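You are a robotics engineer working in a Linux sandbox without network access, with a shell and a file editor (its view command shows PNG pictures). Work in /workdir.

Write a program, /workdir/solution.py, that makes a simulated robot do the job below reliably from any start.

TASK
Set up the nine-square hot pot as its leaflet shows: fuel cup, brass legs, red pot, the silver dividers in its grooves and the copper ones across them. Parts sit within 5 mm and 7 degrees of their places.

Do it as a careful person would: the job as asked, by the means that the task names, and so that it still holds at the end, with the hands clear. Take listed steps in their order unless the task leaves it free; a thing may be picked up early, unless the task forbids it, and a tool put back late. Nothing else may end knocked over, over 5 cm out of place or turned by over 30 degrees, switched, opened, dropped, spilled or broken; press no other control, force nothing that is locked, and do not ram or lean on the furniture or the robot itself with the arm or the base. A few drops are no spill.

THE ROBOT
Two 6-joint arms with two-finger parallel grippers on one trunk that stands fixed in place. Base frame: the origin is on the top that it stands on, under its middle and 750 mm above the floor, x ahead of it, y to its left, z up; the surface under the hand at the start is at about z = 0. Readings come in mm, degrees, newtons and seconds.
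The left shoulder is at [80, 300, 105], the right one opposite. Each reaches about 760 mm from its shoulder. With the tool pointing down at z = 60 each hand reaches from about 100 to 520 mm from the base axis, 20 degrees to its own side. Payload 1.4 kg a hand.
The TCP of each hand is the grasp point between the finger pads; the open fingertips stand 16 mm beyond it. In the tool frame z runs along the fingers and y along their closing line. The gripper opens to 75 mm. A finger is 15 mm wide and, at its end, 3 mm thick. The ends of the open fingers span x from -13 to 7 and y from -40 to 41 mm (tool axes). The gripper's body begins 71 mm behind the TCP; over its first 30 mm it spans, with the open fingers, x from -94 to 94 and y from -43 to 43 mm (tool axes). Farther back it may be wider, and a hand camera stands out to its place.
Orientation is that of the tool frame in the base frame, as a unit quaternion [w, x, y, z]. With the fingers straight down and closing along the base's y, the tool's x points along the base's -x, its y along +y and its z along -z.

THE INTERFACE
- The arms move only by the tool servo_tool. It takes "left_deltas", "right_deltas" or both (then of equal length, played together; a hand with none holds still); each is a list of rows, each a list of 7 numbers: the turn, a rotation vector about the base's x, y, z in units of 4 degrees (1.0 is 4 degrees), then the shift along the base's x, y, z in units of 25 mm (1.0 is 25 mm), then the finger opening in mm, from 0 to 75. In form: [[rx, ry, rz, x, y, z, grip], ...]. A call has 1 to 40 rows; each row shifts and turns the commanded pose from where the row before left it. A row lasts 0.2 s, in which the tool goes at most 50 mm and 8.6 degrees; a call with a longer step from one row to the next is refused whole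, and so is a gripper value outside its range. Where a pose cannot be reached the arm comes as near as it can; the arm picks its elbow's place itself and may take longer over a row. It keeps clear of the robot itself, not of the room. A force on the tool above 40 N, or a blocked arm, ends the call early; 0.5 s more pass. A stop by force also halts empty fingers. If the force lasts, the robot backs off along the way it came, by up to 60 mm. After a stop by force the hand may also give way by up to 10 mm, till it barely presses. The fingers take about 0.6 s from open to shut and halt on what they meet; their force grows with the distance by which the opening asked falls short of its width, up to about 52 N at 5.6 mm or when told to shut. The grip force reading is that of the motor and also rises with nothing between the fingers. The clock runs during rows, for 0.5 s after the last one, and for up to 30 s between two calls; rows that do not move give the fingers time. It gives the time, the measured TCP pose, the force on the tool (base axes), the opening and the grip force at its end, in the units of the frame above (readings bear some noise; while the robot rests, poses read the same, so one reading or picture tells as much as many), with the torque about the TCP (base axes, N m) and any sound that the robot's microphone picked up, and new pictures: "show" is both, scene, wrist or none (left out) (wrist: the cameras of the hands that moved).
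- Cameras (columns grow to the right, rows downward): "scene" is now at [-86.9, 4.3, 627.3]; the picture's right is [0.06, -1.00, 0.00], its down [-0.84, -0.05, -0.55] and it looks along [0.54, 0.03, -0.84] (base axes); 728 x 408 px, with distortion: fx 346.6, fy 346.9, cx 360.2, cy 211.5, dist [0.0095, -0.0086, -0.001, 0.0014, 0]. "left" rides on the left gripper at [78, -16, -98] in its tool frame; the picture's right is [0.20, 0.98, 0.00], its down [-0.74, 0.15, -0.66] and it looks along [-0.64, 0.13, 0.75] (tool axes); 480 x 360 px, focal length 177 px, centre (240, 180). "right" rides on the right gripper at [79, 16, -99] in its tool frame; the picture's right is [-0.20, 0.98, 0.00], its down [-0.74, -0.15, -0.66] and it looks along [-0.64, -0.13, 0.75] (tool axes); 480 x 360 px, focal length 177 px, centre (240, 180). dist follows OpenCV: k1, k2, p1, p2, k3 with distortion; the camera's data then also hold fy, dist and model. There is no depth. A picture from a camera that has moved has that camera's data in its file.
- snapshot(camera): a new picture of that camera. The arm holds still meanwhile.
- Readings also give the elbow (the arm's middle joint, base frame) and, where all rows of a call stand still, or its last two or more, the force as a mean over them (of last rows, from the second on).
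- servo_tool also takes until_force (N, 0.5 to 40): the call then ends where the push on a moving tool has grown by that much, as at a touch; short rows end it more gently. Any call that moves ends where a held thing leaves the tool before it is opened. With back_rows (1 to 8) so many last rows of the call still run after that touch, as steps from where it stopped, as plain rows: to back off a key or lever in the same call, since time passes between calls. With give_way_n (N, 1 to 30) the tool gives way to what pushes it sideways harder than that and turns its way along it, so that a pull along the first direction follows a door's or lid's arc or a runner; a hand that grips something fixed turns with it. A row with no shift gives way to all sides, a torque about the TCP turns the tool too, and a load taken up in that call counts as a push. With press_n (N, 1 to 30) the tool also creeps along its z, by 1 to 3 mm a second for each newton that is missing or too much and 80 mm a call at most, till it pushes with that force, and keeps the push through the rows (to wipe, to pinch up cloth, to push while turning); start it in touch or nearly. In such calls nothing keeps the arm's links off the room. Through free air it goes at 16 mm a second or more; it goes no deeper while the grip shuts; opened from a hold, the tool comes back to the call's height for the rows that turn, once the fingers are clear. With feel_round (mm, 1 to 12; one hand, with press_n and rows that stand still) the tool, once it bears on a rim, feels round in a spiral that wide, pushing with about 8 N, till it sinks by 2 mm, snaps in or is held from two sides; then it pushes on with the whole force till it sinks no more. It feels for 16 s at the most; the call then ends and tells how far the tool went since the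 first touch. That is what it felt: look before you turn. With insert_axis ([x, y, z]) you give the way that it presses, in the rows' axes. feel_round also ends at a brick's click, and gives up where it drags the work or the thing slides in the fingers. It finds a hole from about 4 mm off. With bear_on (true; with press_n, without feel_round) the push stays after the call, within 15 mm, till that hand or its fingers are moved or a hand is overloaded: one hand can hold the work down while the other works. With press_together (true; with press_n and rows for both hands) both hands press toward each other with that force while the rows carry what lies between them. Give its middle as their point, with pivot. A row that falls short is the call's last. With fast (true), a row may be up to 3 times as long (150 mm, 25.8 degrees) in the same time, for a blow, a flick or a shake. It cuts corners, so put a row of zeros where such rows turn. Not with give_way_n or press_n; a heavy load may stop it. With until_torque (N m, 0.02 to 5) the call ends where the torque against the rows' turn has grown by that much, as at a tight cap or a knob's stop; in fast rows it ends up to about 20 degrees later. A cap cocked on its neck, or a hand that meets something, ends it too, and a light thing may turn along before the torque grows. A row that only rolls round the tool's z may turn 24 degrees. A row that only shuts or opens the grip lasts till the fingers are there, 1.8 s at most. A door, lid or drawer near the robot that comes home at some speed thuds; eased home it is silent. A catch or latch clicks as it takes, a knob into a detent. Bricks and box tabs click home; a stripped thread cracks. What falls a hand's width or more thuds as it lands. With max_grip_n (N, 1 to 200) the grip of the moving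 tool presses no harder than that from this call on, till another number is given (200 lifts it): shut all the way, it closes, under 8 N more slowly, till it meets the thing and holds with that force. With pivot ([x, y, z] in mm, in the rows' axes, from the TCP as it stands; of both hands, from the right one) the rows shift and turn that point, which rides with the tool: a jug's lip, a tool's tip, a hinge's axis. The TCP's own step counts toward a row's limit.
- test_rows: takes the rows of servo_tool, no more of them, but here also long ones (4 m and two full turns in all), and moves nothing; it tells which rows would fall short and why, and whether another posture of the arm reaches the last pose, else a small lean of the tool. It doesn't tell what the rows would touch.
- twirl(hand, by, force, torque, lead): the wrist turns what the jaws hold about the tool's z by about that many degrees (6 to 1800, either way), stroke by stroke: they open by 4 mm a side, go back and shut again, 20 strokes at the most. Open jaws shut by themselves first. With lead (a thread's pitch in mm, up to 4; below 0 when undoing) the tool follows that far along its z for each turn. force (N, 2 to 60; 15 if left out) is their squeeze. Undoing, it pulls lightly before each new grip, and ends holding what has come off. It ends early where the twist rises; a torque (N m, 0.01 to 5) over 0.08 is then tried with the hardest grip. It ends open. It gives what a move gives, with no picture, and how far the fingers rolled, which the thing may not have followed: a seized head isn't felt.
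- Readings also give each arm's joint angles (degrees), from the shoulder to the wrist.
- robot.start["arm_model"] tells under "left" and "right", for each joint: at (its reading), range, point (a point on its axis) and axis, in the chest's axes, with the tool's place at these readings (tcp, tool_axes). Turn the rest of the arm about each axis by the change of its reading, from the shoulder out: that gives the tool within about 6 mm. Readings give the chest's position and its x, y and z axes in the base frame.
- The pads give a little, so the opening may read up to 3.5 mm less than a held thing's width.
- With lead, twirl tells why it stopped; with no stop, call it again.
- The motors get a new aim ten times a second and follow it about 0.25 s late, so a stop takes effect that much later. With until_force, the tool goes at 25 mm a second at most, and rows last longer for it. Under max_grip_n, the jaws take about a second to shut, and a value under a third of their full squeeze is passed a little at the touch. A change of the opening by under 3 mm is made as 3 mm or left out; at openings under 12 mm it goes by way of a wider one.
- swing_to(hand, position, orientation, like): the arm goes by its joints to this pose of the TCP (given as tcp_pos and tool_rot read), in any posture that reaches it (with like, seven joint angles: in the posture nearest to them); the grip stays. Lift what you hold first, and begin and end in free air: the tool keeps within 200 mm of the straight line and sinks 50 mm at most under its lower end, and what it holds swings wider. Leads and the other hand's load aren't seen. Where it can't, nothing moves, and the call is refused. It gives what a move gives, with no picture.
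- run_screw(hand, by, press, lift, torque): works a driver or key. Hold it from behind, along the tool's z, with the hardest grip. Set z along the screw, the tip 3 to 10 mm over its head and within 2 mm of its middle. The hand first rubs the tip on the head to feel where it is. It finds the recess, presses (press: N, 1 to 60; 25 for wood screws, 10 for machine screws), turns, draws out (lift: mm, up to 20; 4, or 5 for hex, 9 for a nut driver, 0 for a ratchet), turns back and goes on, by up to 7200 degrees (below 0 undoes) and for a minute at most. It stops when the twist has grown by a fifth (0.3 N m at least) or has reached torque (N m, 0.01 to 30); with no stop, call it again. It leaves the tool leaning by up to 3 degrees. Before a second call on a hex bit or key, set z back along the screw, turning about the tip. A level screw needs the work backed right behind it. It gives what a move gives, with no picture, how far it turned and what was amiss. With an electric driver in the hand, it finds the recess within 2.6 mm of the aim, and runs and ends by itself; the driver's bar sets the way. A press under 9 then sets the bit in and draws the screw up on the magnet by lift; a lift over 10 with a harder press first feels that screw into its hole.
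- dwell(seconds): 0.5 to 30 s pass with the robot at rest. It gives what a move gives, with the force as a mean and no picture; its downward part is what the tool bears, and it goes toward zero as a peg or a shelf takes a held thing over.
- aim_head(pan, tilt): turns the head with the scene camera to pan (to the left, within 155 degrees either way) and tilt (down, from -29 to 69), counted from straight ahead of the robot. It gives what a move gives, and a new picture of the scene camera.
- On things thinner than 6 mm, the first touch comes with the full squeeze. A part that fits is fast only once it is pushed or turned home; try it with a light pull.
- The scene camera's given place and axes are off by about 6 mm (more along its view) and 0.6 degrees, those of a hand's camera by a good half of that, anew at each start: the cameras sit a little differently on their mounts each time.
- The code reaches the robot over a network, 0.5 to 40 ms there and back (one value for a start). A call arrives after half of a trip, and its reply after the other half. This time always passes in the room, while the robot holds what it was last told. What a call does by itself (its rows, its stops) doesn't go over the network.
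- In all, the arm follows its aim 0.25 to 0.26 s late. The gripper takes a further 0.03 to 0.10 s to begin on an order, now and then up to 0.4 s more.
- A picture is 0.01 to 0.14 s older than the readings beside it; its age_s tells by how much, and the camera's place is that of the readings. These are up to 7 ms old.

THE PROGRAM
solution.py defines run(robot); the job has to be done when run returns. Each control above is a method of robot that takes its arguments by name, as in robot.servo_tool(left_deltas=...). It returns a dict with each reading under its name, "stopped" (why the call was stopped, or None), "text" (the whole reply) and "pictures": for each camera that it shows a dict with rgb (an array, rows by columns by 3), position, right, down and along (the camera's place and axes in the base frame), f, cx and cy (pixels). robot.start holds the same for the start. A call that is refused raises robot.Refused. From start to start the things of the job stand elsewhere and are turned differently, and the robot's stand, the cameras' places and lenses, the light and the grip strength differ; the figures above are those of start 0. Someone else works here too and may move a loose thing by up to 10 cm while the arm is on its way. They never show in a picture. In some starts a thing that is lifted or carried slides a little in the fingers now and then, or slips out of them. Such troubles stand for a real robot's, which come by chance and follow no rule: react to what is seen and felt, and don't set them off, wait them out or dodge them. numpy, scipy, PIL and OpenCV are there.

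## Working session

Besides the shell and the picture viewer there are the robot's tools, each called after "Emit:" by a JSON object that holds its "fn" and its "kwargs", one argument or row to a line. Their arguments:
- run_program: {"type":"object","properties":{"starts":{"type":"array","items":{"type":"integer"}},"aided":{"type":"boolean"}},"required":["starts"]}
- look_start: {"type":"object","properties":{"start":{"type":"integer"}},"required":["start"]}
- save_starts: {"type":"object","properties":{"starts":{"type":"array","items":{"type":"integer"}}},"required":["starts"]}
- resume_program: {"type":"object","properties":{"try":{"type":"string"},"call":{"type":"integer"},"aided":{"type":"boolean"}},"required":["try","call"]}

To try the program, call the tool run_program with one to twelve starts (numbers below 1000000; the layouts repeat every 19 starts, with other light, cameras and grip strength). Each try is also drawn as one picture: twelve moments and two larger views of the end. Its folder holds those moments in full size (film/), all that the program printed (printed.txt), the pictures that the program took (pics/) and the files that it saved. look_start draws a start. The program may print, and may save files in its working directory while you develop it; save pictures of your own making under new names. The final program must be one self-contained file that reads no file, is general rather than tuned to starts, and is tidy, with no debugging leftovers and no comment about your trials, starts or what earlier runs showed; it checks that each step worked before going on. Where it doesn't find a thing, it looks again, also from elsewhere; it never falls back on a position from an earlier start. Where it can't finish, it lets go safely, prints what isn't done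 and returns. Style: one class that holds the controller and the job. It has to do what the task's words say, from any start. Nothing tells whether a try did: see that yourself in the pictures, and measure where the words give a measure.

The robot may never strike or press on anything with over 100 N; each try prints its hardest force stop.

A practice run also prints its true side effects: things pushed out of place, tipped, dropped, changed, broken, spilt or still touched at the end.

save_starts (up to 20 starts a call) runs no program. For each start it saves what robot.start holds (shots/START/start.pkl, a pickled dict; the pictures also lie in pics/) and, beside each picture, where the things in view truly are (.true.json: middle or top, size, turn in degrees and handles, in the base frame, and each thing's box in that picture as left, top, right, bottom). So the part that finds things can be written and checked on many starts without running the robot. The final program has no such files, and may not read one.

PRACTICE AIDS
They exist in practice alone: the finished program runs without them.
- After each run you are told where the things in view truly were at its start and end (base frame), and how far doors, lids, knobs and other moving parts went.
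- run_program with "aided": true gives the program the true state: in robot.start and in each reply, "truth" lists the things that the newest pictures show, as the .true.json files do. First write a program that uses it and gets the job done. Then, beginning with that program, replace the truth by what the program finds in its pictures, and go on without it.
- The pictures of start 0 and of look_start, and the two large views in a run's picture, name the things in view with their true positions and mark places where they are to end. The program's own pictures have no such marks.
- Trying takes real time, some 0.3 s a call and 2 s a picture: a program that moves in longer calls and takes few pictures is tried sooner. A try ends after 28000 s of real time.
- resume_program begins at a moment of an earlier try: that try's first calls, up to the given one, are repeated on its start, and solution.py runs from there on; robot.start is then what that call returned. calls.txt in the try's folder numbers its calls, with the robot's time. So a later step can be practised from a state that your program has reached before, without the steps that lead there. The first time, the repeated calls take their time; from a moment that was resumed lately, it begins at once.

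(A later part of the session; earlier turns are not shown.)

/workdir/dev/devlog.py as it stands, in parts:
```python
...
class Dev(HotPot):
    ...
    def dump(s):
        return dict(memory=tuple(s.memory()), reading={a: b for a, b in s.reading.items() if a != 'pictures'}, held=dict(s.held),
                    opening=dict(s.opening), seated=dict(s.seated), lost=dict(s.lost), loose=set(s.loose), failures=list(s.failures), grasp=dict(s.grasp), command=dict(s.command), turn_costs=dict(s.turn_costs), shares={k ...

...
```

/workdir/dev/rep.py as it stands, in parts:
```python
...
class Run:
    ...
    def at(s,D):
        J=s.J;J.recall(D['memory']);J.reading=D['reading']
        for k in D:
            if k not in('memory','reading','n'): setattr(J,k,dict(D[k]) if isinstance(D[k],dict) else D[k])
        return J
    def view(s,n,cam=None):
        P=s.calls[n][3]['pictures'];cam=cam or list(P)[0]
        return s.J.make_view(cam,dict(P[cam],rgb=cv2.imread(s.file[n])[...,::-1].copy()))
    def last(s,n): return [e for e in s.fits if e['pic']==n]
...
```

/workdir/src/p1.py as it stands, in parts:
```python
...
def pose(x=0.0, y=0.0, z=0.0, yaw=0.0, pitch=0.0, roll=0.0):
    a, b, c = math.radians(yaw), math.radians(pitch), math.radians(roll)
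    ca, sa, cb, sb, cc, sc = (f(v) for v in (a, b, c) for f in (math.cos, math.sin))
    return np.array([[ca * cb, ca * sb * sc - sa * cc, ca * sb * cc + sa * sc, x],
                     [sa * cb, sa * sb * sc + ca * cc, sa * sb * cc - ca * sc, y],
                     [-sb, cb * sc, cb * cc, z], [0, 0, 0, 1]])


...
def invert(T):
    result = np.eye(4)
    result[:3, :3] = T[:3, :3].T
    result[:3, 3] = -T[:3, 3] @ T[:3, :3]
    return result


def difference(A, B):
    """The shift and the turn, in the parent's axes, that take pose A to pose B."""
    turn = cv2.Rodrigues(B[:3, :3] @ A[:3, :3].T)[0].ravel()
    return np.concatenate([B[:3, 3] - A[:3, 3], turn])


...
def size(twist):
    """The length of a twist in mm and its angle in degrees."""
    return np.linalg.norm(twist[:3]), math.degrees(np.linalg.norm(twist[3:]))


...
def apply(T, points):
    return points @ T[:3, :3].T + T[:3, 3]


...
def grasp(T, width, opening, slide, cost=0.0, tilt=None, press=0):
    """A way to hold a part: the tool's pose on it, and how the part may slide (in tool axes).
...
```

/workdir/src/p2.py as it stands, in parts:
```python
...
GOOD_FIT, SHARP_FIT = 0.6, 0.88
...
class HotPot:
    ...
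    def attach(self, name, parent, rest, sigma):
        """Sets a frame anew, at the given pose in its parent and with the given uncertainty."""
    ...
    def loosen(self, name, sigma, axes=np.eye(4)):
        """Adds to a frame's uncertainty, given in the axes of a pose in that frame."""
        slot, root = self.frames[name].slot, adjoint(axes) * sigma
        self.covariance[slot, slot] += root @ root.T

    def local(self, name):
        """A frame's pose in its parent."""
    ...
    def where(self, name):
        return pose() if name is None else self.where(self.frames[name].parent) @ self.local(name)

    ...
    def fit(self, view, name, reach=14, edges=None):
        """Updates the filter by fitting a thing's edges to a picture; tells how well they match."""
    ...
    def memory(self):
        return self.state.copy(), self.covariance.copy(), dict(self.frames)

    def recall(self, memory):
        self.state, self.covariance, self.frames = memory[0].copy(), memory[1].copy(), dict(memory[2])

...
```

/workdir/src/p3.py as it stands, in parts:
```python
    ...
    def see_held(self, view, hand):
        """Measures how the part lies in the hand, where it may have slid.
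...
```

```bash
cd /workdir; sed -n 348,374p src/p1.py; cat dev/mk.py dev/devlog.py dev/x_drop.py dev/rep.py; ls runs; ls bak
```

```text
    Only a grasp with a tilt can seat the part. With press, the fingers go on to what it lies on.
    """
    return Record(pose=T, width=width, opening=opening, slide=spread(*slide), cost=cost, press=press,
                  seating=np.inf if tilt is None else ((tilt - 18) / 12) ** 2)


def face_grasps(thickness, opening, seating, others):
    """Grasps on the faces of a flat part, at spots (x, z, cost) that can seat it and at others."""
    def at(x, z, cost, yaw, tilt, seats):
        return grasp(from_above(x, 0, z, yaw, tilt), thickness, opening, (3, .15, 3, .3, 3, .3), cost,
                     tilt if seats and tilt >= -15 else None)

    return ([at(*spot, yaw, tilt, True) for spot in seating for yaw in (0, 180) for tilt in range(-40, 61, 5)]
            + [at(*spot, yaw, tilt, False) for spot in others for yaw in (0, 180) for tilt in range(0, 360, 15)])


def edge_grasps(thickness, width, yaw, spots):
    """Grasps across the width of a flat part that lies on its side."""
    depths = [(20 - thickness / 2, 5, 4), (12 - thickness / 2, 0, 3)]
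    return [grasp(pose(x, 0, z, roll=side) @ from_above(0, 0, height, yaw + flip, tilt), width, width + 18,
                  (3, .6, 2, 2, 4, 1.5), cost + extra + (tilt / 15) ** 2, press=press)
            for x, z, cost in spots for side in (90, -90) for flip in (0, 180)
            for height, press, extra in depths for tilt in (-25, -12, 0, 12, 25)]


def part(model, grasps, heavy=False, **facts):
import sys
t=''.join(open(f'/workdir/src/p{i}.py').read() for i in (1,2,3))
if 'dev' in sys.argv:
    t+="\nTRACED='survey inspect find take place line_up lower recover review hunt lose release set_down'.split()\n"+open('/workdir/dev/devlog.py').read()
    for a in sys.argv[2:]: t+='\n'+open(a).read()
open('/workdir/solution.py','w').write(t)
compile(t,'solution.py','exec');print(len(t.splitlines()),'lines')


# ---- development logging
import pickle, traceback, time, builtins
TRACE = []


def EXTRA(J):
    pass



def trace(*a):
    TRACE.append(' '.join(map(str, a)))
    if '!!' in TRACE[-1] or 'STOPPED' in TRACE[-1] or 'Traceback' in TRACE[-1]:
        builtins.print(TRACE[-1])


class Proxy:
    def __init__(s, robot):
        s.r, s.n, s.start, s.Refused, s.calls, s.last = robot, 0, robot.start, robot.Refused, [], None

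    def __getattr__(s, name):
        def call(**k):
            s.n += 1
            d = getattr(s.r, name)(**k)
            e = {a: b for a, b in d.items() if a != 'pictures'}
            e['pictures'] = {c: {a: b for a, b in p.items() if a != 'rgb'} for c, p in (d.get('pictures') or {}).items()}
            s.calls.append((s.n, name, k, e))
            s.last = e
            if d.get('stopped'):
                trace(f'   #{s.n} STOPPED {d["stopped"]}')
            return d
        return call


class Dev(HotPot):
    def __init__(s, robot):
        s.log = []
        super().__init__(robot)

    def snapshot(s, camera):
        v = super().snapshot(camera)
        s.log.append(dict(kind='snap', pic=v.n, camera=camera, before=s.dump(), truth=v.truth))
        return v

    def dump(s):
        return dict(memory=tuple(s.memory()), reading={a: b for a, b in s.reading.items() if a != 'pictures'}, held=dict(s.held),
                    opening=dict(s.opening), seated=dict(s.seated), lost=dict(s.lost), loose=set(s.loose), failures=list(s.failures), grasp=dict(s.grasp), command=dict(s.command), turn_costs=dict(s.turn_costs), shares={k: list(v) for k, v in s.shares.items()}, goal=dict(s.goal), bounds=s.bounds, n=s.robot.n)

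    def make_view(s, camera, picture):
        v = super().make_view(camera, picture)
        v.n = s.robot.n
        v.truth = (s.robot.last or {}).get('truth')
        return v

    def fit(s, view, name, *a, **k):
        before = s.dump()
        A = s.where(name)
        r = super().fit(view, name, *a, **k)
        s.log.append(dict(kind='fit', pic=view.n, camera=view.camera, name=name, a=a, k=k, before=before, after=s.dump(), r=vars(r), truth=view.truth))
        d = difference(A, s.where(name))
        trace(f'     #{view.n} {view.camera[0]} {name:9s} ' + ' '.join(f'{a} {b:.2f}' for a, b in vars(r).items() if np.ndim(b) == 0)
              + f' moved {np.round(d[:3], 1)} {np.round(np.degrees(d[3:]), 1)}')
        return r


def traced(name):
    def method(s, *a, **k):
        def short(x):
            if isinstance(x, Record):
                return f'<{getattr(x, "name", "")} {getattr(x, "hand", "")}>'
            if isinstance(x, np.ndarray):
                return str(np.round(x[:3, 3])) if x.shape == (4, 4) else ''
            return str(x)[:40]
        trace(f'#{s.robot.n} t={s.reading["t"]:.0f} {name}', *map(short, a))
        s.log.append(dict(kind=name, before=s.dump(), a=[x for x in a if not hasattr(x, 'rgb') and not callable(x)]))
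        try:
            return getattr(HotPot, name)(s, *a, **k)
        except RuntimeError as e:
            trace(f'#{s.robot.n} ! {name}: {e}')
            raise
    return method


for _name in TRACED:
    if hasattr(HotPot, _name):
        setattr(Dev, _name, traced(_name))


def run(robot):
    np.set_printoptions(precision=1, suppress=True, linewidth=170)
    P = Proxy(robot)
    J = Dev(P)
    try:
        J.run()
        EXTRA(J)
    except Exception:
        trace(traceback.format_exc())
    finally:
        for e in J.log:
            if 'a' in e and e['kind'] != 'fit':
                e['a'] = [{k: v for k, v in vars(x).items() if k != 'spec'} if isinstance(x, Record) else x for x in e['a']]
        pickle.dump(dict(log=J.log, calls=P.calls, end=J.dump()), open('log.pkl', 'wb'))
        open('trace.txt', 'w').write('\n'.join(TRACE))
        print('cpu', time.process_time(), 'calls', P.n, 't', J.reading['t'])


def report(s, name):
    T = s.where(name)
    c = apply(T, SHAPES[kind_of(name)].centre)
    key = dict(cup='cup', leg='leg', pot='hot pot', silver='silver', copper='copper')[kind_of(name)]
    seen = [t for call in s.robot.calls[-6:] for t in call[3].get('truth') or [] if key in t['name']]
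    t = min(seen, key=lambda t: np.linalg.norm(t['centre'] - c)) if seen else {}
    return f"{name} at {c.round()} tilt {math.degrees(math.acos(np.clip(T[2, 2], -1, 1))):.0f} true {t.get('centre')} tilt {t.get('tilt')} {'seated' if name in s.seated else ''}"


_hunt = Dev.hunt
def hunt(s, name):
    t = time.process_time()
    _hunt(s, name)
    trace('!! found', report(s, name), f'cpu {time.process_time() - t:.0f}')
Dev.hunt = hunt
_guess = Dev.best_guess
def best_guess(s, name, clues, refuted):
    before = s.dump()
    T = _guess(s, name, clues, refuted)
    s.log.append(dict(kind='guess', name=name, before=before, T=T, refuted=list(refuted), clues=[(c.view.n, c.camera) for c in clues], backdrop=s.backdrop and (s.backdrop_n, s.backdrop.places)))
    trace('     guess', apply(T, SHAPES[kind_of(name)].centre).round(), T[2, :3].round(2).tolist())
    return T
Dev.best_guess = best_guess
_review = Dev.review
def review(s):
    _review(s)
    s.backdrop_n = max(c[0] for c in s.robot.calls if 'scene' in c[3]['pictures'])
Dev.review = review
DROP = dict(cup=.25, leg=.35, pot=.1, silver=.5, copper=.5)
_travel = Dev.travel
def travel(s, hand, T):
    if not hasattr(s, 'dropped'):
        s.dropped = set(); s.rnd = np.random.default_rng(int(abs(s.robot.start['left_tcp_pos'][0] * 10 + s.robot.start['right_tcp_pos'][1] * 1000)))
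    name = s.held[hand]
    if name and name not in s.dropped:
        s.dropped.add(name)
        if s.rnd.random() < DROP[kind_of(name)]:
            path = s.route(hand, T, s.read_width(hand))
            s.follow(hand, path[:max(2, int(len(path) * s.rnd.uniform(.1, .95)))], 28)
            trace('!! DROP', name, s.where(name)[:3, 3].round())
            s.opening[hand] = s.grasp[hand].width + 8
            s.play(hand, [displaced(s.goal[hand], np.r_[s.rnd.normal(size=2) * 4 * k, 0, 0, 0, 0]) for k in (1, 2)], rest=3)
            s.grip(hand, 0)
    _travel(s, hand, T)
Dev.travel = travel
# offline access to a run's log
import sys,pickle,os,json
os.environ['OMP_NUM_THREADS']='1';os.environ['OPENBLAS_NUM_THREADS']='1'
exec(compile(''.join(open(f'/workdir/src/p{i}.py').read() for i in (1,2,3)),'sol','exec'))
exec(open('/workdir/dev/show.py').read())
np.set_printoptions(precision=1,suppress=True,linewidth=170)
class Run:
    def __init__(s,d):
        s.d=d if '/' in d else '/workdir/runs/'+d;L=pickle.load(open(s.d+'/log.pkl','rb'));s.log,s.end=L['log'],L['end'];s.calls={c[0]:c for c in L['calls']}
        import glob;F=sorted(glob.glob(s.d+'/pics/*.png'),key=lambda f:int(f.split('/')[-1].split('_')[0]));N=[n for n,c in s.calls.items() if c[3]['pictures']];s.file=dict(zip(N[::-1],F[::-1]))
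        s.J=HotPot(Record(start=s.log[0]['before']['reading'],Refused=KeyError));s.fits=[e for e in s.log if e['kind']=='fit']
    def at(s,D):
        J=s.J;J.recall(D['memory']);J.reading=D['reading']
        for k in D:
            if k not in('memory','reading','n'): setattr(J,k,dict(D[k]) if isinstance(D[k],dict) else D[k])
        return J
    def view(s,n,cam=None):
        P=s.calls[n][3]['pictures'];cam=cam or list(P)[0]
        return s.J.make_view(cam,dict(P[cam],rgb=cv2.imread(s.file[n])[...,::-1].copy()))
    def last(s,n): return [e for e in s.fits if e['pic']==n]
    def show(s,ns,out='/workdir/dev/a.png',scale=2,cols=2,crop=None,names=None):
        ims=[]
        for n in ns:
            E=s.last(n);J=s.at(E[-1]['after']);v=s.view(n)
            ims.append(overlay(J,v,names or list({e['name'] for e in E}),scale,crop))
        tile(ims,out,cols)
if __name__=='__main__':
    Run(sys.argv[1]).show([int(a) for a in sys.argv[2:]])
002_start1
003_start0
004_start17
005_start17
006_start2
007_start13
007_start14
007_start15
007_start7
007_start9
008_start0
008_start1
009_start1
010_start10
010_start11
010_start12
010_start15
010_start16
010_start17
010_start18
010_start3
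010_start4
010_start5
010_start6
010_start8
011_start0
011_start3
011_start5
011_start8
012_start19
012_start20
012_start21
012_start22
012_start23
012_start24
012_start25
012_start26
012_start27
012_start28
013_start21
013_start23
013_start29
013_start30
013_start31
013_start32
013_start33
013_start34
013_start35
013_start36
013_start37
src_v1
src_v2
src_v3
```

```bash
cd /workdir; cat dev/slides.py; cat dev/slips.py; cat dev/odd.py; cat dev/ed.py; cp -r src bak/src_v4
```

```text
import sys,glob,collections; sys.path.insert(0,'/workdir/dev')
from rep import *
for d in sorted(glob.glob('/workdir/runs/01[023]*')):
    R=Run(d);out=[]
    for f in R.fits:
        n=f['name'];h=f['camera']
        if h!='scene' and f['before']['held'][h]==n and f['r']['share']>.7:
            J=R.at(f['before']);A=J.local(n);J=R.at(f['after']);e=difference(pose(),invert(A)@J.local(n)); G=invert(A)
            t=difference(G,invert(J.local(n)));s=size(t)
            if s[0]>5.5 or s[1]>4: out.append(f"{f['pic']} {n} {s[0]:.0f}mm {s[1]:.0f}d")
    if out: print(d[-11:],'; '.join(dict.fromkeys(out))[:300])
import sys,glob,pickle,numpy as np
np.set_printoptions(precision=0,suppress=True)
for d in sorted(glob.glob('/workdir/runs/*')):
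    try: L=pickle.load(open(d+'/log.pkl','rb'))
    except Exception as e: continue
    if 'DROP' in open(d+'/trace.txt').read(): continue
    C=L['calls']
    for i,c in enumerate(C):
        s=c[3].get('stopped') or ''
        if 'left the tool' in s:
            h='left' if '(left' in s else 'right'
            j=max(k for k in range(i) if 'max_grip_n' in C[k][2])
            print(d[-12:],c[0],s[:22],'of',len(c[2][h+'_deltas']),'grip at',C[j][0],np.array(C[j][3][h+'_tcp_pos']),C[j][3][h+'_gripper_width'],'now',np.array(c[3][h+'_tcp_pos']),'dt',round(c[3]['t']-C[j][3]['t'],1))
import sys,re,glob
# prints the fits that were poor or surprising
for d in sys.argv[1:]:
    print('==',d);ctx=''
    for l in open(d+'/trace.txt'):
        l=l.rstrip()
        if l.startswith('#'): ctx=l
        m=re.search(r'share ([\d.]+) amount ([\d.]+) surprise ([\d.]+)',l)
        if m:
            s,a,u=map(float,m.groups())
            if a>0 and (s<.62 or u>3.5): print(ctx[:34].ljust(34),re.sub(' +',' ',l)[:110])
        elif '!!' in l: print(l[:150])
class F:
    def __init__(s,p): s.p='/workdir/src/'+p;s.t=open(s.p).read()
    def rep(s,x,y,n=1):
        assert s.t.count(x)==n,(s.t.count(x),x);s.t=s.t.replace(x,y);return s
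    def cut(s,a,b,y):
        i=s.t.index(a);j=s.t.index(b,i+1) if b else len(s.t);s.t=s.t[:i]+y+s.t[j:];return s
    def __enter__(s): return s
    def __exit__(s,e,*a):
        if e is None: open(s.p,'w').write(s.t)
```

```bash
cd /workdir; cat > dev/heldrep.py <<'E'
import sys,glob; sys.path.insert(0,'/workdir/dev')
from rep import *
d=sys.argv[1];R=Run(d);J=R.J
cur={};out=[];N=0
shares={c:[SHARP_FIT] for c in ('scene','left','right')}
res=[]
_see=J.see
def see(view,name,*a,**k):
    r=_see(view,name,*a,**k);res.append((r,k.get('reach'),round(k.get('least',0),2)));return r
J.see=see
for e in R.log:
    if e['kind']=='take': cur={}
    if e['kind']!='snap' or e['camera']=='scene': continue
    h=e['camera'];n=e['before']['held'][h]
    if not n: continue
    F=[f for f in R.last(e['pic']) if f['name']==n]
    if not F: continue
    D=dict(e['before']);R.at(D)
    if 'shares' not in D: J.shares=shares
    else: J.shares={k:list(v) for k,v in D['shares'].items()}
    if (h,n) in cur: J.grasp[h]=cur[h,n]
    res.clear();v=R.view(e['pic']);N+=1
    try: J.see_held(v,h)
    except RuntimeError as x: out.append(f"{e['pic']} {n} FAIL {max(f['r']['share'] for f in F):.2f}");continue
    cur[h,n]=J.grasp[h];A=J.local(n);sh=J.shares[h][-1]
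    B=R.at(F[-1]['after']).local(n)
    s=size(difference(invert(A),invert(B)))
    if s[0]>2 or s[1]>1.5 or len(res)>1: out.append(f"{e['pic']} {n} {s[0]:.1f}mm {s[1]:.1f}d tries {len(res)} sh {sh:.2f}/{F[-1]['r']['share']:.2f}")
print(d[-11:],N,'; '.join(out))
E
nproc; ls -d runs/010_start{15,4} runs/012* runs/013* | xargs -P 8 -n 1 timeout 550 python dev/heldrep.py 2>&1 | cut -c1-900
```

```text
2
012_start21 15 81 leg 2 2.1mm 0.8d tries 1 sh 0.89/0.90; 86 leg 2 2.6mm 1.0d tries 4 sh 0.81/0.81; 91 leg 2 2.6mm 0.8d tries 1 sh 0.89/0.88; 156 leg 3 2.0mm 0.5d tries 1 sh 0.85/0.78
012_start23 18 52 cup 0.1mm 0.0d tries 4 sh 0.75/0.84
012_start19 34 
012_start24 37 169 leg 4 4.6mm 0.2d tries 2 sh 0.98/0.96; 171 leg 4 24.4mm 0.8d tries 1 sh 0.90/1.00
012_start22 32 209 pot 0.3mm 0.1d tries 4 sh 0.79/0.91; 367 copper 1 2.7mm 1.0d tries 1 sh 0.91/0.89
012_start20 40 
/010_start4 33 228 silver 1 0.3mm 0.2d tries 4 sh 0.80/0.84; 232 silver 1 0.4mm 0.2d tries 4 sh 0.79/0.82; 305 copper 2 0.1mm 0.1d tries 4 sh 0.76/0.74; 339 copper 1 1.1mm 0.2d tries 5 sh 0.85/0.81
010_start15 35 130 leg 3 2.7mm 1.0d tries 4 sh 0.76/0.75; 132 leg 3 2.8mm 0.3d tries 4 sh 0.72/0.85; 137 leg 3 8.3mm 2.3d tries 7 sh 0.66/0.91; 142 leg 3 10.1mm 3.1d tries 4 sh 0.75/0.92; 165 leg 4 0.4mm 0.2d tries 4 sh 0.82/0.82
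012_start25 33 52 cup 0.6mm 0.5d tries 4 sh 0.74/0.75
012_start26 36 47 cup 0.3mm 0.2d tries 4 sh 0.75/0.80; 109 leg 3 5.3mm 0.9d tries 1 sh 0.90/0.93; 112 leg 3 5.6mm 0.3d tries 1 sh 0.87/0.90; 114 leg 3 4.3mm 1.4d tries 1 sh 0.97/0.87; 141 leg 4 0.7mm 0.1d tries 4 sh 0.79/0.88; 194 pot 0.3mm 0.0d tries 4 sh 0.80/0.87; 199 pot 0.5mm 0.2d tries 4 sh 0.75/0.86; 318 copper 1 3.2mm 1.0d tries 1 sh 0.91/0.84
012_start27 32 289 silver 2 0.2mm 0.2d tries 4 sh 0.81/0.84
012_start28 37 43 cup 0.2mm 0.1d tries 4 sh 0.79/0.81; 108 leg 4 2.2mm 1.0d tries 1 sh 0.96/0.96; 164 leg 3 6.7mm 3.8d tries 4 sh 0.79/0.84; 166 leg 3 4.3mm 2.1d tries 1 sh 0.83/0.90; 170 leg 3 2.9mm 1.1d tries 1 sh 0.86/0.93; 179 leg 3 6.0mm 3.5d tries 4 sh 0.77/0.90; 182 leg 3 4.1mm 2.1d tries 1 sh 0.84/0.90
013_start29 33 250 silver 2 1.6mm 1.9d tries 1 sh 0.89/0.74
013_start30 38 271 silver 2 2.7mm 0.6d tries 1 sh 0.97/0.97; 280 silver 2 2.6mm 0.4d tries 1 sh 0.97/0.91
013_start23 40 246 silver 1 1.5mm 0.8d tries 4 sh 0.83/0.81; 336 copper 1 7.0mm 1.0d tries 1 sh 0.88/0.81; 339 copper 1 7.6mm 1.4d tries 1 sh 0.84/0.84; 351 copper 1 7.2mm 1.5d tries 1 sh 0.87/0.85; 355 copper 1 7.3mm 1.0d tries 4 sh 0.78/0.93; 385 copper 2 7.5mm 1.0d tries 1 sh 0.97/0.82; 390 copper 2 5.8mm 1.1d tries 1 sh 0.95/0.71; 395 copper 2 5.8mm 0.9d tries 1 sh 0.91/0.73; 399 copper 2 5.4mm 0.9d tries 1 sh 0.95/0.73; 414 copper 2 4.5mm 1.4d tries 1 sh 0.92/0.71; 416 copper 2 5.5mm 0.8d tries 1 sh 0.89/0.76; 421 copper 2 5.8mm 0.9d tries 1 sh 0.89/0.73; 434 copper 2 6.1mm 0.9d tries 1 sh 0.95/0.70; 438 copper 2 6.1mm 1.0d tries 1 sh 0.88/0.83
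013_start31 34 48 cup 0.2mm 0.0d tries 4 sh 0.80/0.88; 221 pot 5.2mm 3.3d tries 1 sh 0.89/0.88; 226 pot 5.1mm 3.3d tries 1 sh 0.88/0.90; 332 copper 2 2.8mm 1.6d tries 1 sh 0.98/0.86; 335 copper 2 2.3mm 1.8d tries 1 sh 0.95/0.83; 362 copper 1 1.0mm 1.5d tries 1 sh 0.98/0.98
013_start33 33 48 cup 0.5mm 0.2d tries 4 sh 0.78/0.90; 51 cup 0.2mm 0.2d tries 4 sh 0.80/0.89
013_start32 33 
013_start35 31 109 leg 4 2.5mm 0.2d tries 1 sh 0.89/0.83; 114 leg 4 3.0mm 0.3d tries 1 sh 0.89/0.93
013_start36 34 298 silver 1 2.1mm 0.8d tries 1 sh 0.97/0.96
013_start34 36 68 cup 0.3mm 0.1d tries 4 sh 0.81/0.90; 101 leg 2 3.5mm 0.4d tries 1 sh 1.00/0.90; 157 leg 3 0.1mm 0.1d tries 4 sh 0.84/0.92
013_start37 34 166 leg 3 0.2mm 0.2d tries 4 sh 0.82/0.81
013_start21 141 47 cup 0.5mm 0.1d tries 4 sh 0.80/0.80; 152 leg 3 2.3mm 0.8d tries 1 sh 0.91/0.86; 157 leg 3 2.6mm 0.8d tries 1 sh 0.91/0.88; 160 leg 3 2.9mm 1.0d tries 1 sh 0.82/0.78; 166 leg 3 3.1mm 1.0d tries 1 sh 0.91/0.87; 169 leg 3 3.1mm 1.0d tries 1 sh 0.85/0.81; 175 leg 3 3.5mm 1.1d tries 1 sh 0.91/0.81; 180 leg 3 3.7mm 1.2d tries 1 sh 0.91/0.81; 185 leg 3 3.6mm 1.1d tries 1 sh 0.87/0.90; 192 leg 3 3.6mm 1.1d tries 1 sh 0.88/0.81; 197 leg 3 3.9mm 1.2d tries 1 sh 0.87/0.81; 201 leg 3 3.8mm 1.2d tries 1 sh 0.91/0.84; 209 leg 3 3.9mm 1.2d tries 1 sh 0.87/0.84; 214 leg 3 3.9mm 1.3d tries 1 sh 0.83/0.76; 227 leg 3 4.4mm 1.4d tries 1 sh 0.87/0.81; 232 leg 3 4.1mm 1.2d tries 1 sh 0.91/0.87; 239 leg 3 4.1mm 1.4d tries 1 sh 0.93/0.84; 244 leg 3 4.7mm 3.0d tries 1 sh 0.79/0.84; 248 leg 3 4.2mm 1.3d tries 1 sh 0.84/0.81; 256 leg 3 4.4mm 1.2d tries 1 sh 0.91/0.84; 260 leg 3 4.4mm 1.3d tries 
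```

```bash
cd /workdir; grep -n -A22 '^#16[0-9].*take' runs/012_start24/trace.txt | cut -c1-150 | head -50; grep -A22 '^#12[0-9].*place' runs/010_start15/trace.txt | cut -c1-150 | head -50;  python dev/rep.py 012_start24 169 171
```

```text
132:#160 t=281 take <leg 4 right>
133-     #162 r rack      share 0.93 amount 442.41 surprise 0.96 moved [-0.2 -0.1  0. ] [-0. -0. -0.]
134-     #162 r leg 4     share 0.99 amount 41.18 surprise 0.68 moved [ 0.1 -0.6  0. ] [ 0.  -0.1  0.1]
135-     #164 r rack      share 0.94 amount 388.84 surprise 1.34 moved [-0.  -0.2 -0. ] [-0. -0.  0.]
136-     #164 r leg 4     share 0.96 amount 45.04 surprise 0.66 moved [ 0.  -0.2  0. ] [ 0. -0. -0.]
137-     #169 r leg 4     share 0.96 amount 26.03 surprise 4.68 moved [ -0.5   2.3 -18.5] [-1.4 -0.4 -0.1]
138:#169 t=294 take <leg 4 left>
139-     #171 r leg 4     share 1.00 amount 25.54 surprise 0.64 moved [ 1.5  0.4 -0.4] [ 0.1 -0.5 -0.3]
140-     #173 l leg 4     share 0.88 amount 40.06 surprise 3.07 moved [ 1.8  1.1 -1.8] [-0.3  1.1  0.9]
141-     #178 l leg 4     share 0.93 amount 40.79 surprise 1.93 moved [ 0.2  0.2 -0.3] [-0.1  0.1  0.1]
142-#183 t=316 release right
143-     #187 l leg 4     share 0.97 amount 40.33 surprise 0.81 moved [-0.3 -0.3 -0.3] [-1.2  1.  -1.9]
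144-#187 t=325 take <leg 4 right>
145-     #189 l leg 4     share 0.97 amount 40.34 surprise 0.38 moved [0.  0.2 0.2] [ 0.1  0.1 -0.3]
146-     #191 r leg 4     share 0.89 amount 36.49 surprise 4.24 moved [-0.  -0.2 -2. ] [ 0.8 -0.5  0.7]
147-     #194 r leg 4     share 0.89 amount 39.62 surprise 1.83 moved [ 0.1  0.1 -0.2] [ 0.1 -0.1  0.2]
148-#197 t=341 release left
149-     #201 r leg 4     share 0.96 amount 23.95 surprise 0.72 moved [ 2.2 -1.9  2.2] [-0.5 -1.7 -1. ]
150-#201 t=350 place <leg 4 right>
151-#202 t=353 line_up <leg 4 right>
152-     #203 r leg 4     share 1.00 amount 24.00 surprise 0.40 moved [-0.2  0.2 -0.3] [0.2 0.1 0. ]
153-     #203 r plate     share 0.98 amount 100.68 surprise 1.45 moved [-0.1 -0.1  0. ] [-0. -0. -0.]
154-     #205 r leg 4     share 0.92 amount 23.94 surprise 0.33 moved [ 0.2 -0.2  0.1] [-0.1 -0.2  0.1]
155-     #205 r plate     share 0.94 amount 103.35 surprise 0.52 moved [ 0.  0. -0.] [ 0. -0.  0.]
156-#205 t=354 lower <leg 4 right>
157-#213 t=366 release right
158-     #216 r plate     share 0.98 amount 129.05 surprise 0.83 moved [-0. -0.  0.] [ 0. -0. -0.]
159-     #216 r leg 4     share 1.00 amount 33.97 surprise 0.70 moved [ 0.9 -1.6  0.5] [-0.8 -0.5 -0.2]
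160-     #216 r leg 4     share 0.98 amount 32.55 surprise 0.93 moved [ 0.1 -0.2  0.1] [ 0.1  0.  -0. ]
```

View /workdir/dev/a.png

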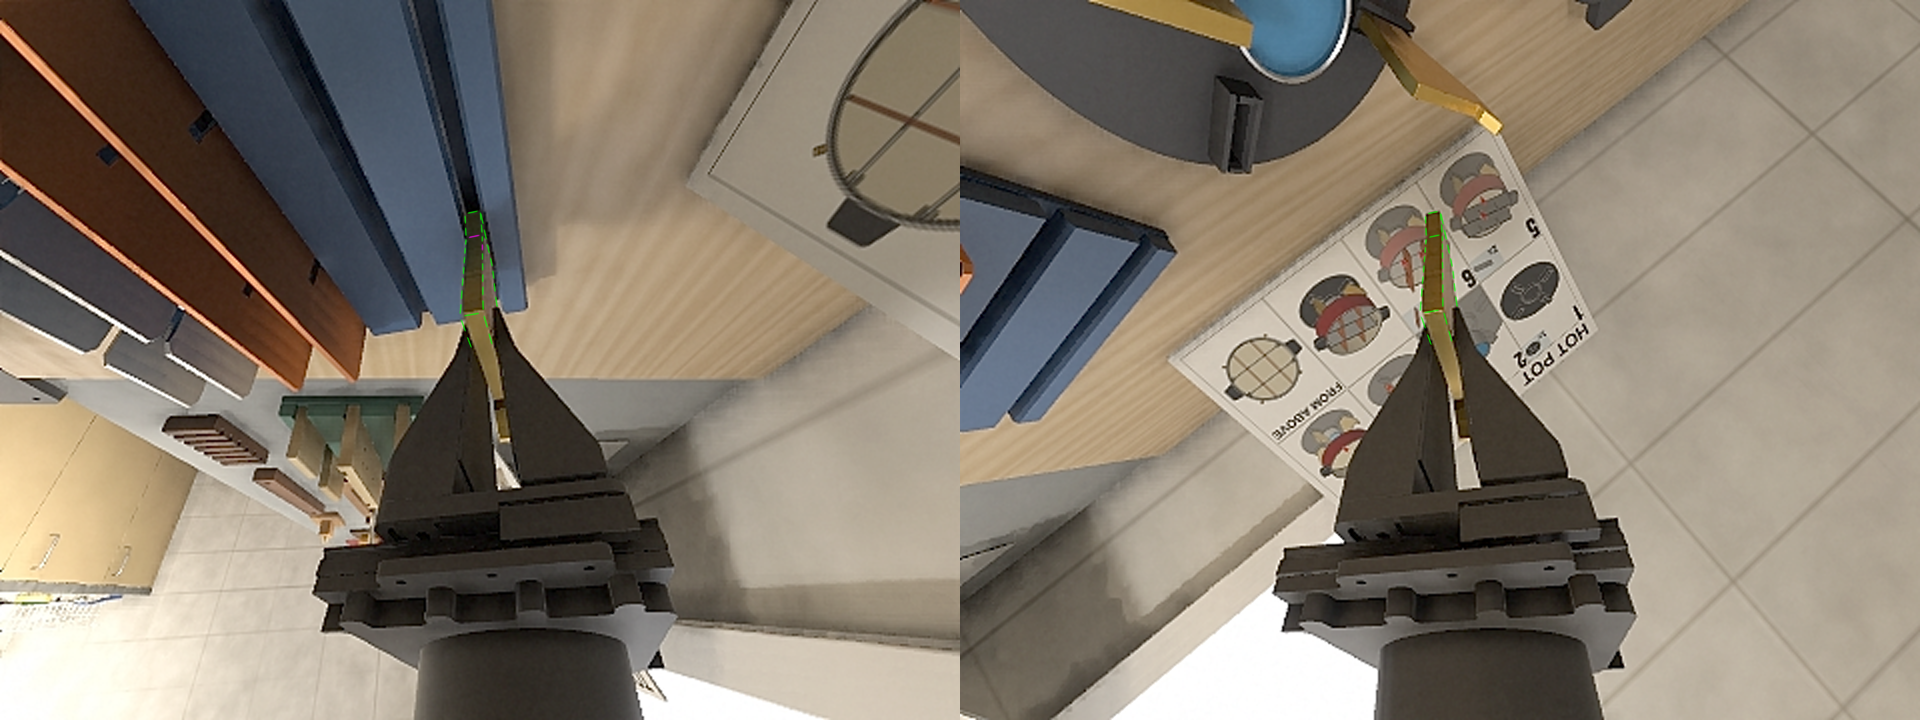

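```bash
cd /workdir; cat > dev/slides2.py <<'E'
import sys,glob,collections; sys.path.insert(0,'/workdir/dev')
from rep import *
for d in sorted(glob.glob('/workdir/runs/01[023]*')):
    R=Run(d);out=[];last=None
    for f in R.fits:
        n=f['name'];h=f['camera']
        if h!='scene' and f['before']['held'][h]==n and f['r']['share']>.7:
            J=R.at(f['before']);A=J.local(n);J=R.at(f['after']);B=J.local(n);H=J.where(h)
            t=difference(invert(A),invert(B));s=size(t)
            w=H[:3,:3]@(apply(B,apply(invert(A),np.zeros(3))))
            if s[0]>6 or s[1]>4: out.append(f"{f['pic']} {n} {w.round()} {s[1]:.0f}d {f['r']['share']:.2f}")
    if out: print(d[-11:],'; '.join(dict.fromkeys(out))[:500])
E
python dev/slides2.py
```

```text
010_start11 256 silver 1 [-5.  3.  7.] 1d 0.73; 258 silver 1 [10. -2.  3.] 1d 0.74
010_start15 130 leg 3 [ -0.  -1. -12.] 3d 0.75
/010_start4 168 leg 4 [ 0.  0. -7.] 1d 0.90; 339 copper 1 [  0.  -1. -20.] 3d 0.81
012_start20 275 silver 1 [-0.  0. -8.] 1d 0.91; 373 copper 1 [ 1. -0. -0.] 4d 0.97
012_start21 77 leg 2 [-0. -0. -6.] 2d 0.79; 77 leg 2 [-0. -0. -7.] 2d 0.85
012_start22 48 cup [ 1.  0. -8.] 3d 0.89
012_start24 77 leg 1 [-1. -1. -9.] 1d 0.93; 169 leg 4 [ -1.   3. -19.] 1d 0.96
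012_start26 105 leg 3 [  1.  -2. -10.] 0d 0.97; 224 silver 1 [ -0.   1. -13.] 1d 0.93; 360 copper 2 [ 0. -0. -7.] 3d 0.91
012_start28 164 leg 3 [ -0.  -1. -13.] 2d 0.84; 287 silver 1 [-0.  0. -1.] 6d 0.93
013_start23 385 copper 2 [-0.  0.  7.] 2d 0.75; 385 copper 2 [-0.  0.  7.] 2d 0.72; 385 copper 2 [-1. -3.  7.] 2d 0.82
013_start31 221 pot [-1.  1. -9.] 2d 0.88
013_start34 97 leg 2 [ -0.  -0. -10.] 2d 0.97
```

```bash
cd /workdir; cat > dev/heldhyp.py <<'E'
import sys,glob; sys.path.insert(0,'/workdir/dev')
import rep
from rep import *
_ne=rep.nearest_edges;LAST={}
def ne(*a):
    r=_ne(*a);LAST['r']=r;return r
rep.nearest_edges=ne
_sc=rep.scan
def sc(*a,**k):
    r=_sc(*a,**k);LAST['w']=r[2];return r
rep.scan=sc
res=[]
for d in sys.argv[2:]:
  R=Run(d);J=R.J;nom={}
  for e in R.log:
    if e['kind']!='snap' or e['camera']=='scene': continue
    h=e['camera'];n=e['before']['held'][h]
    if not n: continue
    F=[f for f in R.last(e['pic']) if f['name']==n]
    if not F: continue
    D=dict(e['before']);R.at(D);v=R.view(e['pic']);g=J.grasp[h]
    fr=J.frames[n];G=invert(fr.rest);first=not J.state[fr.slot].any()
    before=J.memory();down=-J.where(h)[2,:3]*[1,0,1]
    old=R.at(F[-1]['after']).local(n);R.at(D);H=[]
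    for drop in (0,7,14,21):
        J.recall(before);J.attach(n,h,pose(*down*drop)@fr.rest,np.zeros(6));J.loosen(n,g.slide,G)
        r=J.fit(v,n,14)
        if r.amount==0: H.append(None);continue
        miss,trust=LAST['r'];w=LAST['w']
        q=np.average((trust>0)*np.exp(-.5*(miss/.4)**2),weights=w);tr=np.average(trust,weights=w)
        L=J.local(n);H.append(dict(share=r.share,amount=r.amount,surprise=r.surprise,q=q,tr=tr,at=apply(L,G[:3,3]),L=L))
    res.append(dict(run=d[-11:],pic=e['pic'],name=n,hand=h,first=first,H=H,down=down,old=apply(old,G[:3,3]),oldshare=F[-1]['r']['share']))
pickle.dump(res,open(sys.argv[1],'wb'))
E
(python dev/heldhyp.py dev/hyp1.pkl runs/010_start{15,4,11} runs/012* &  python dev/heldhyp.py dev/hyp2.pkl runs/013* ; wait) 2>&1 | tail
```

```text
(no output)
```

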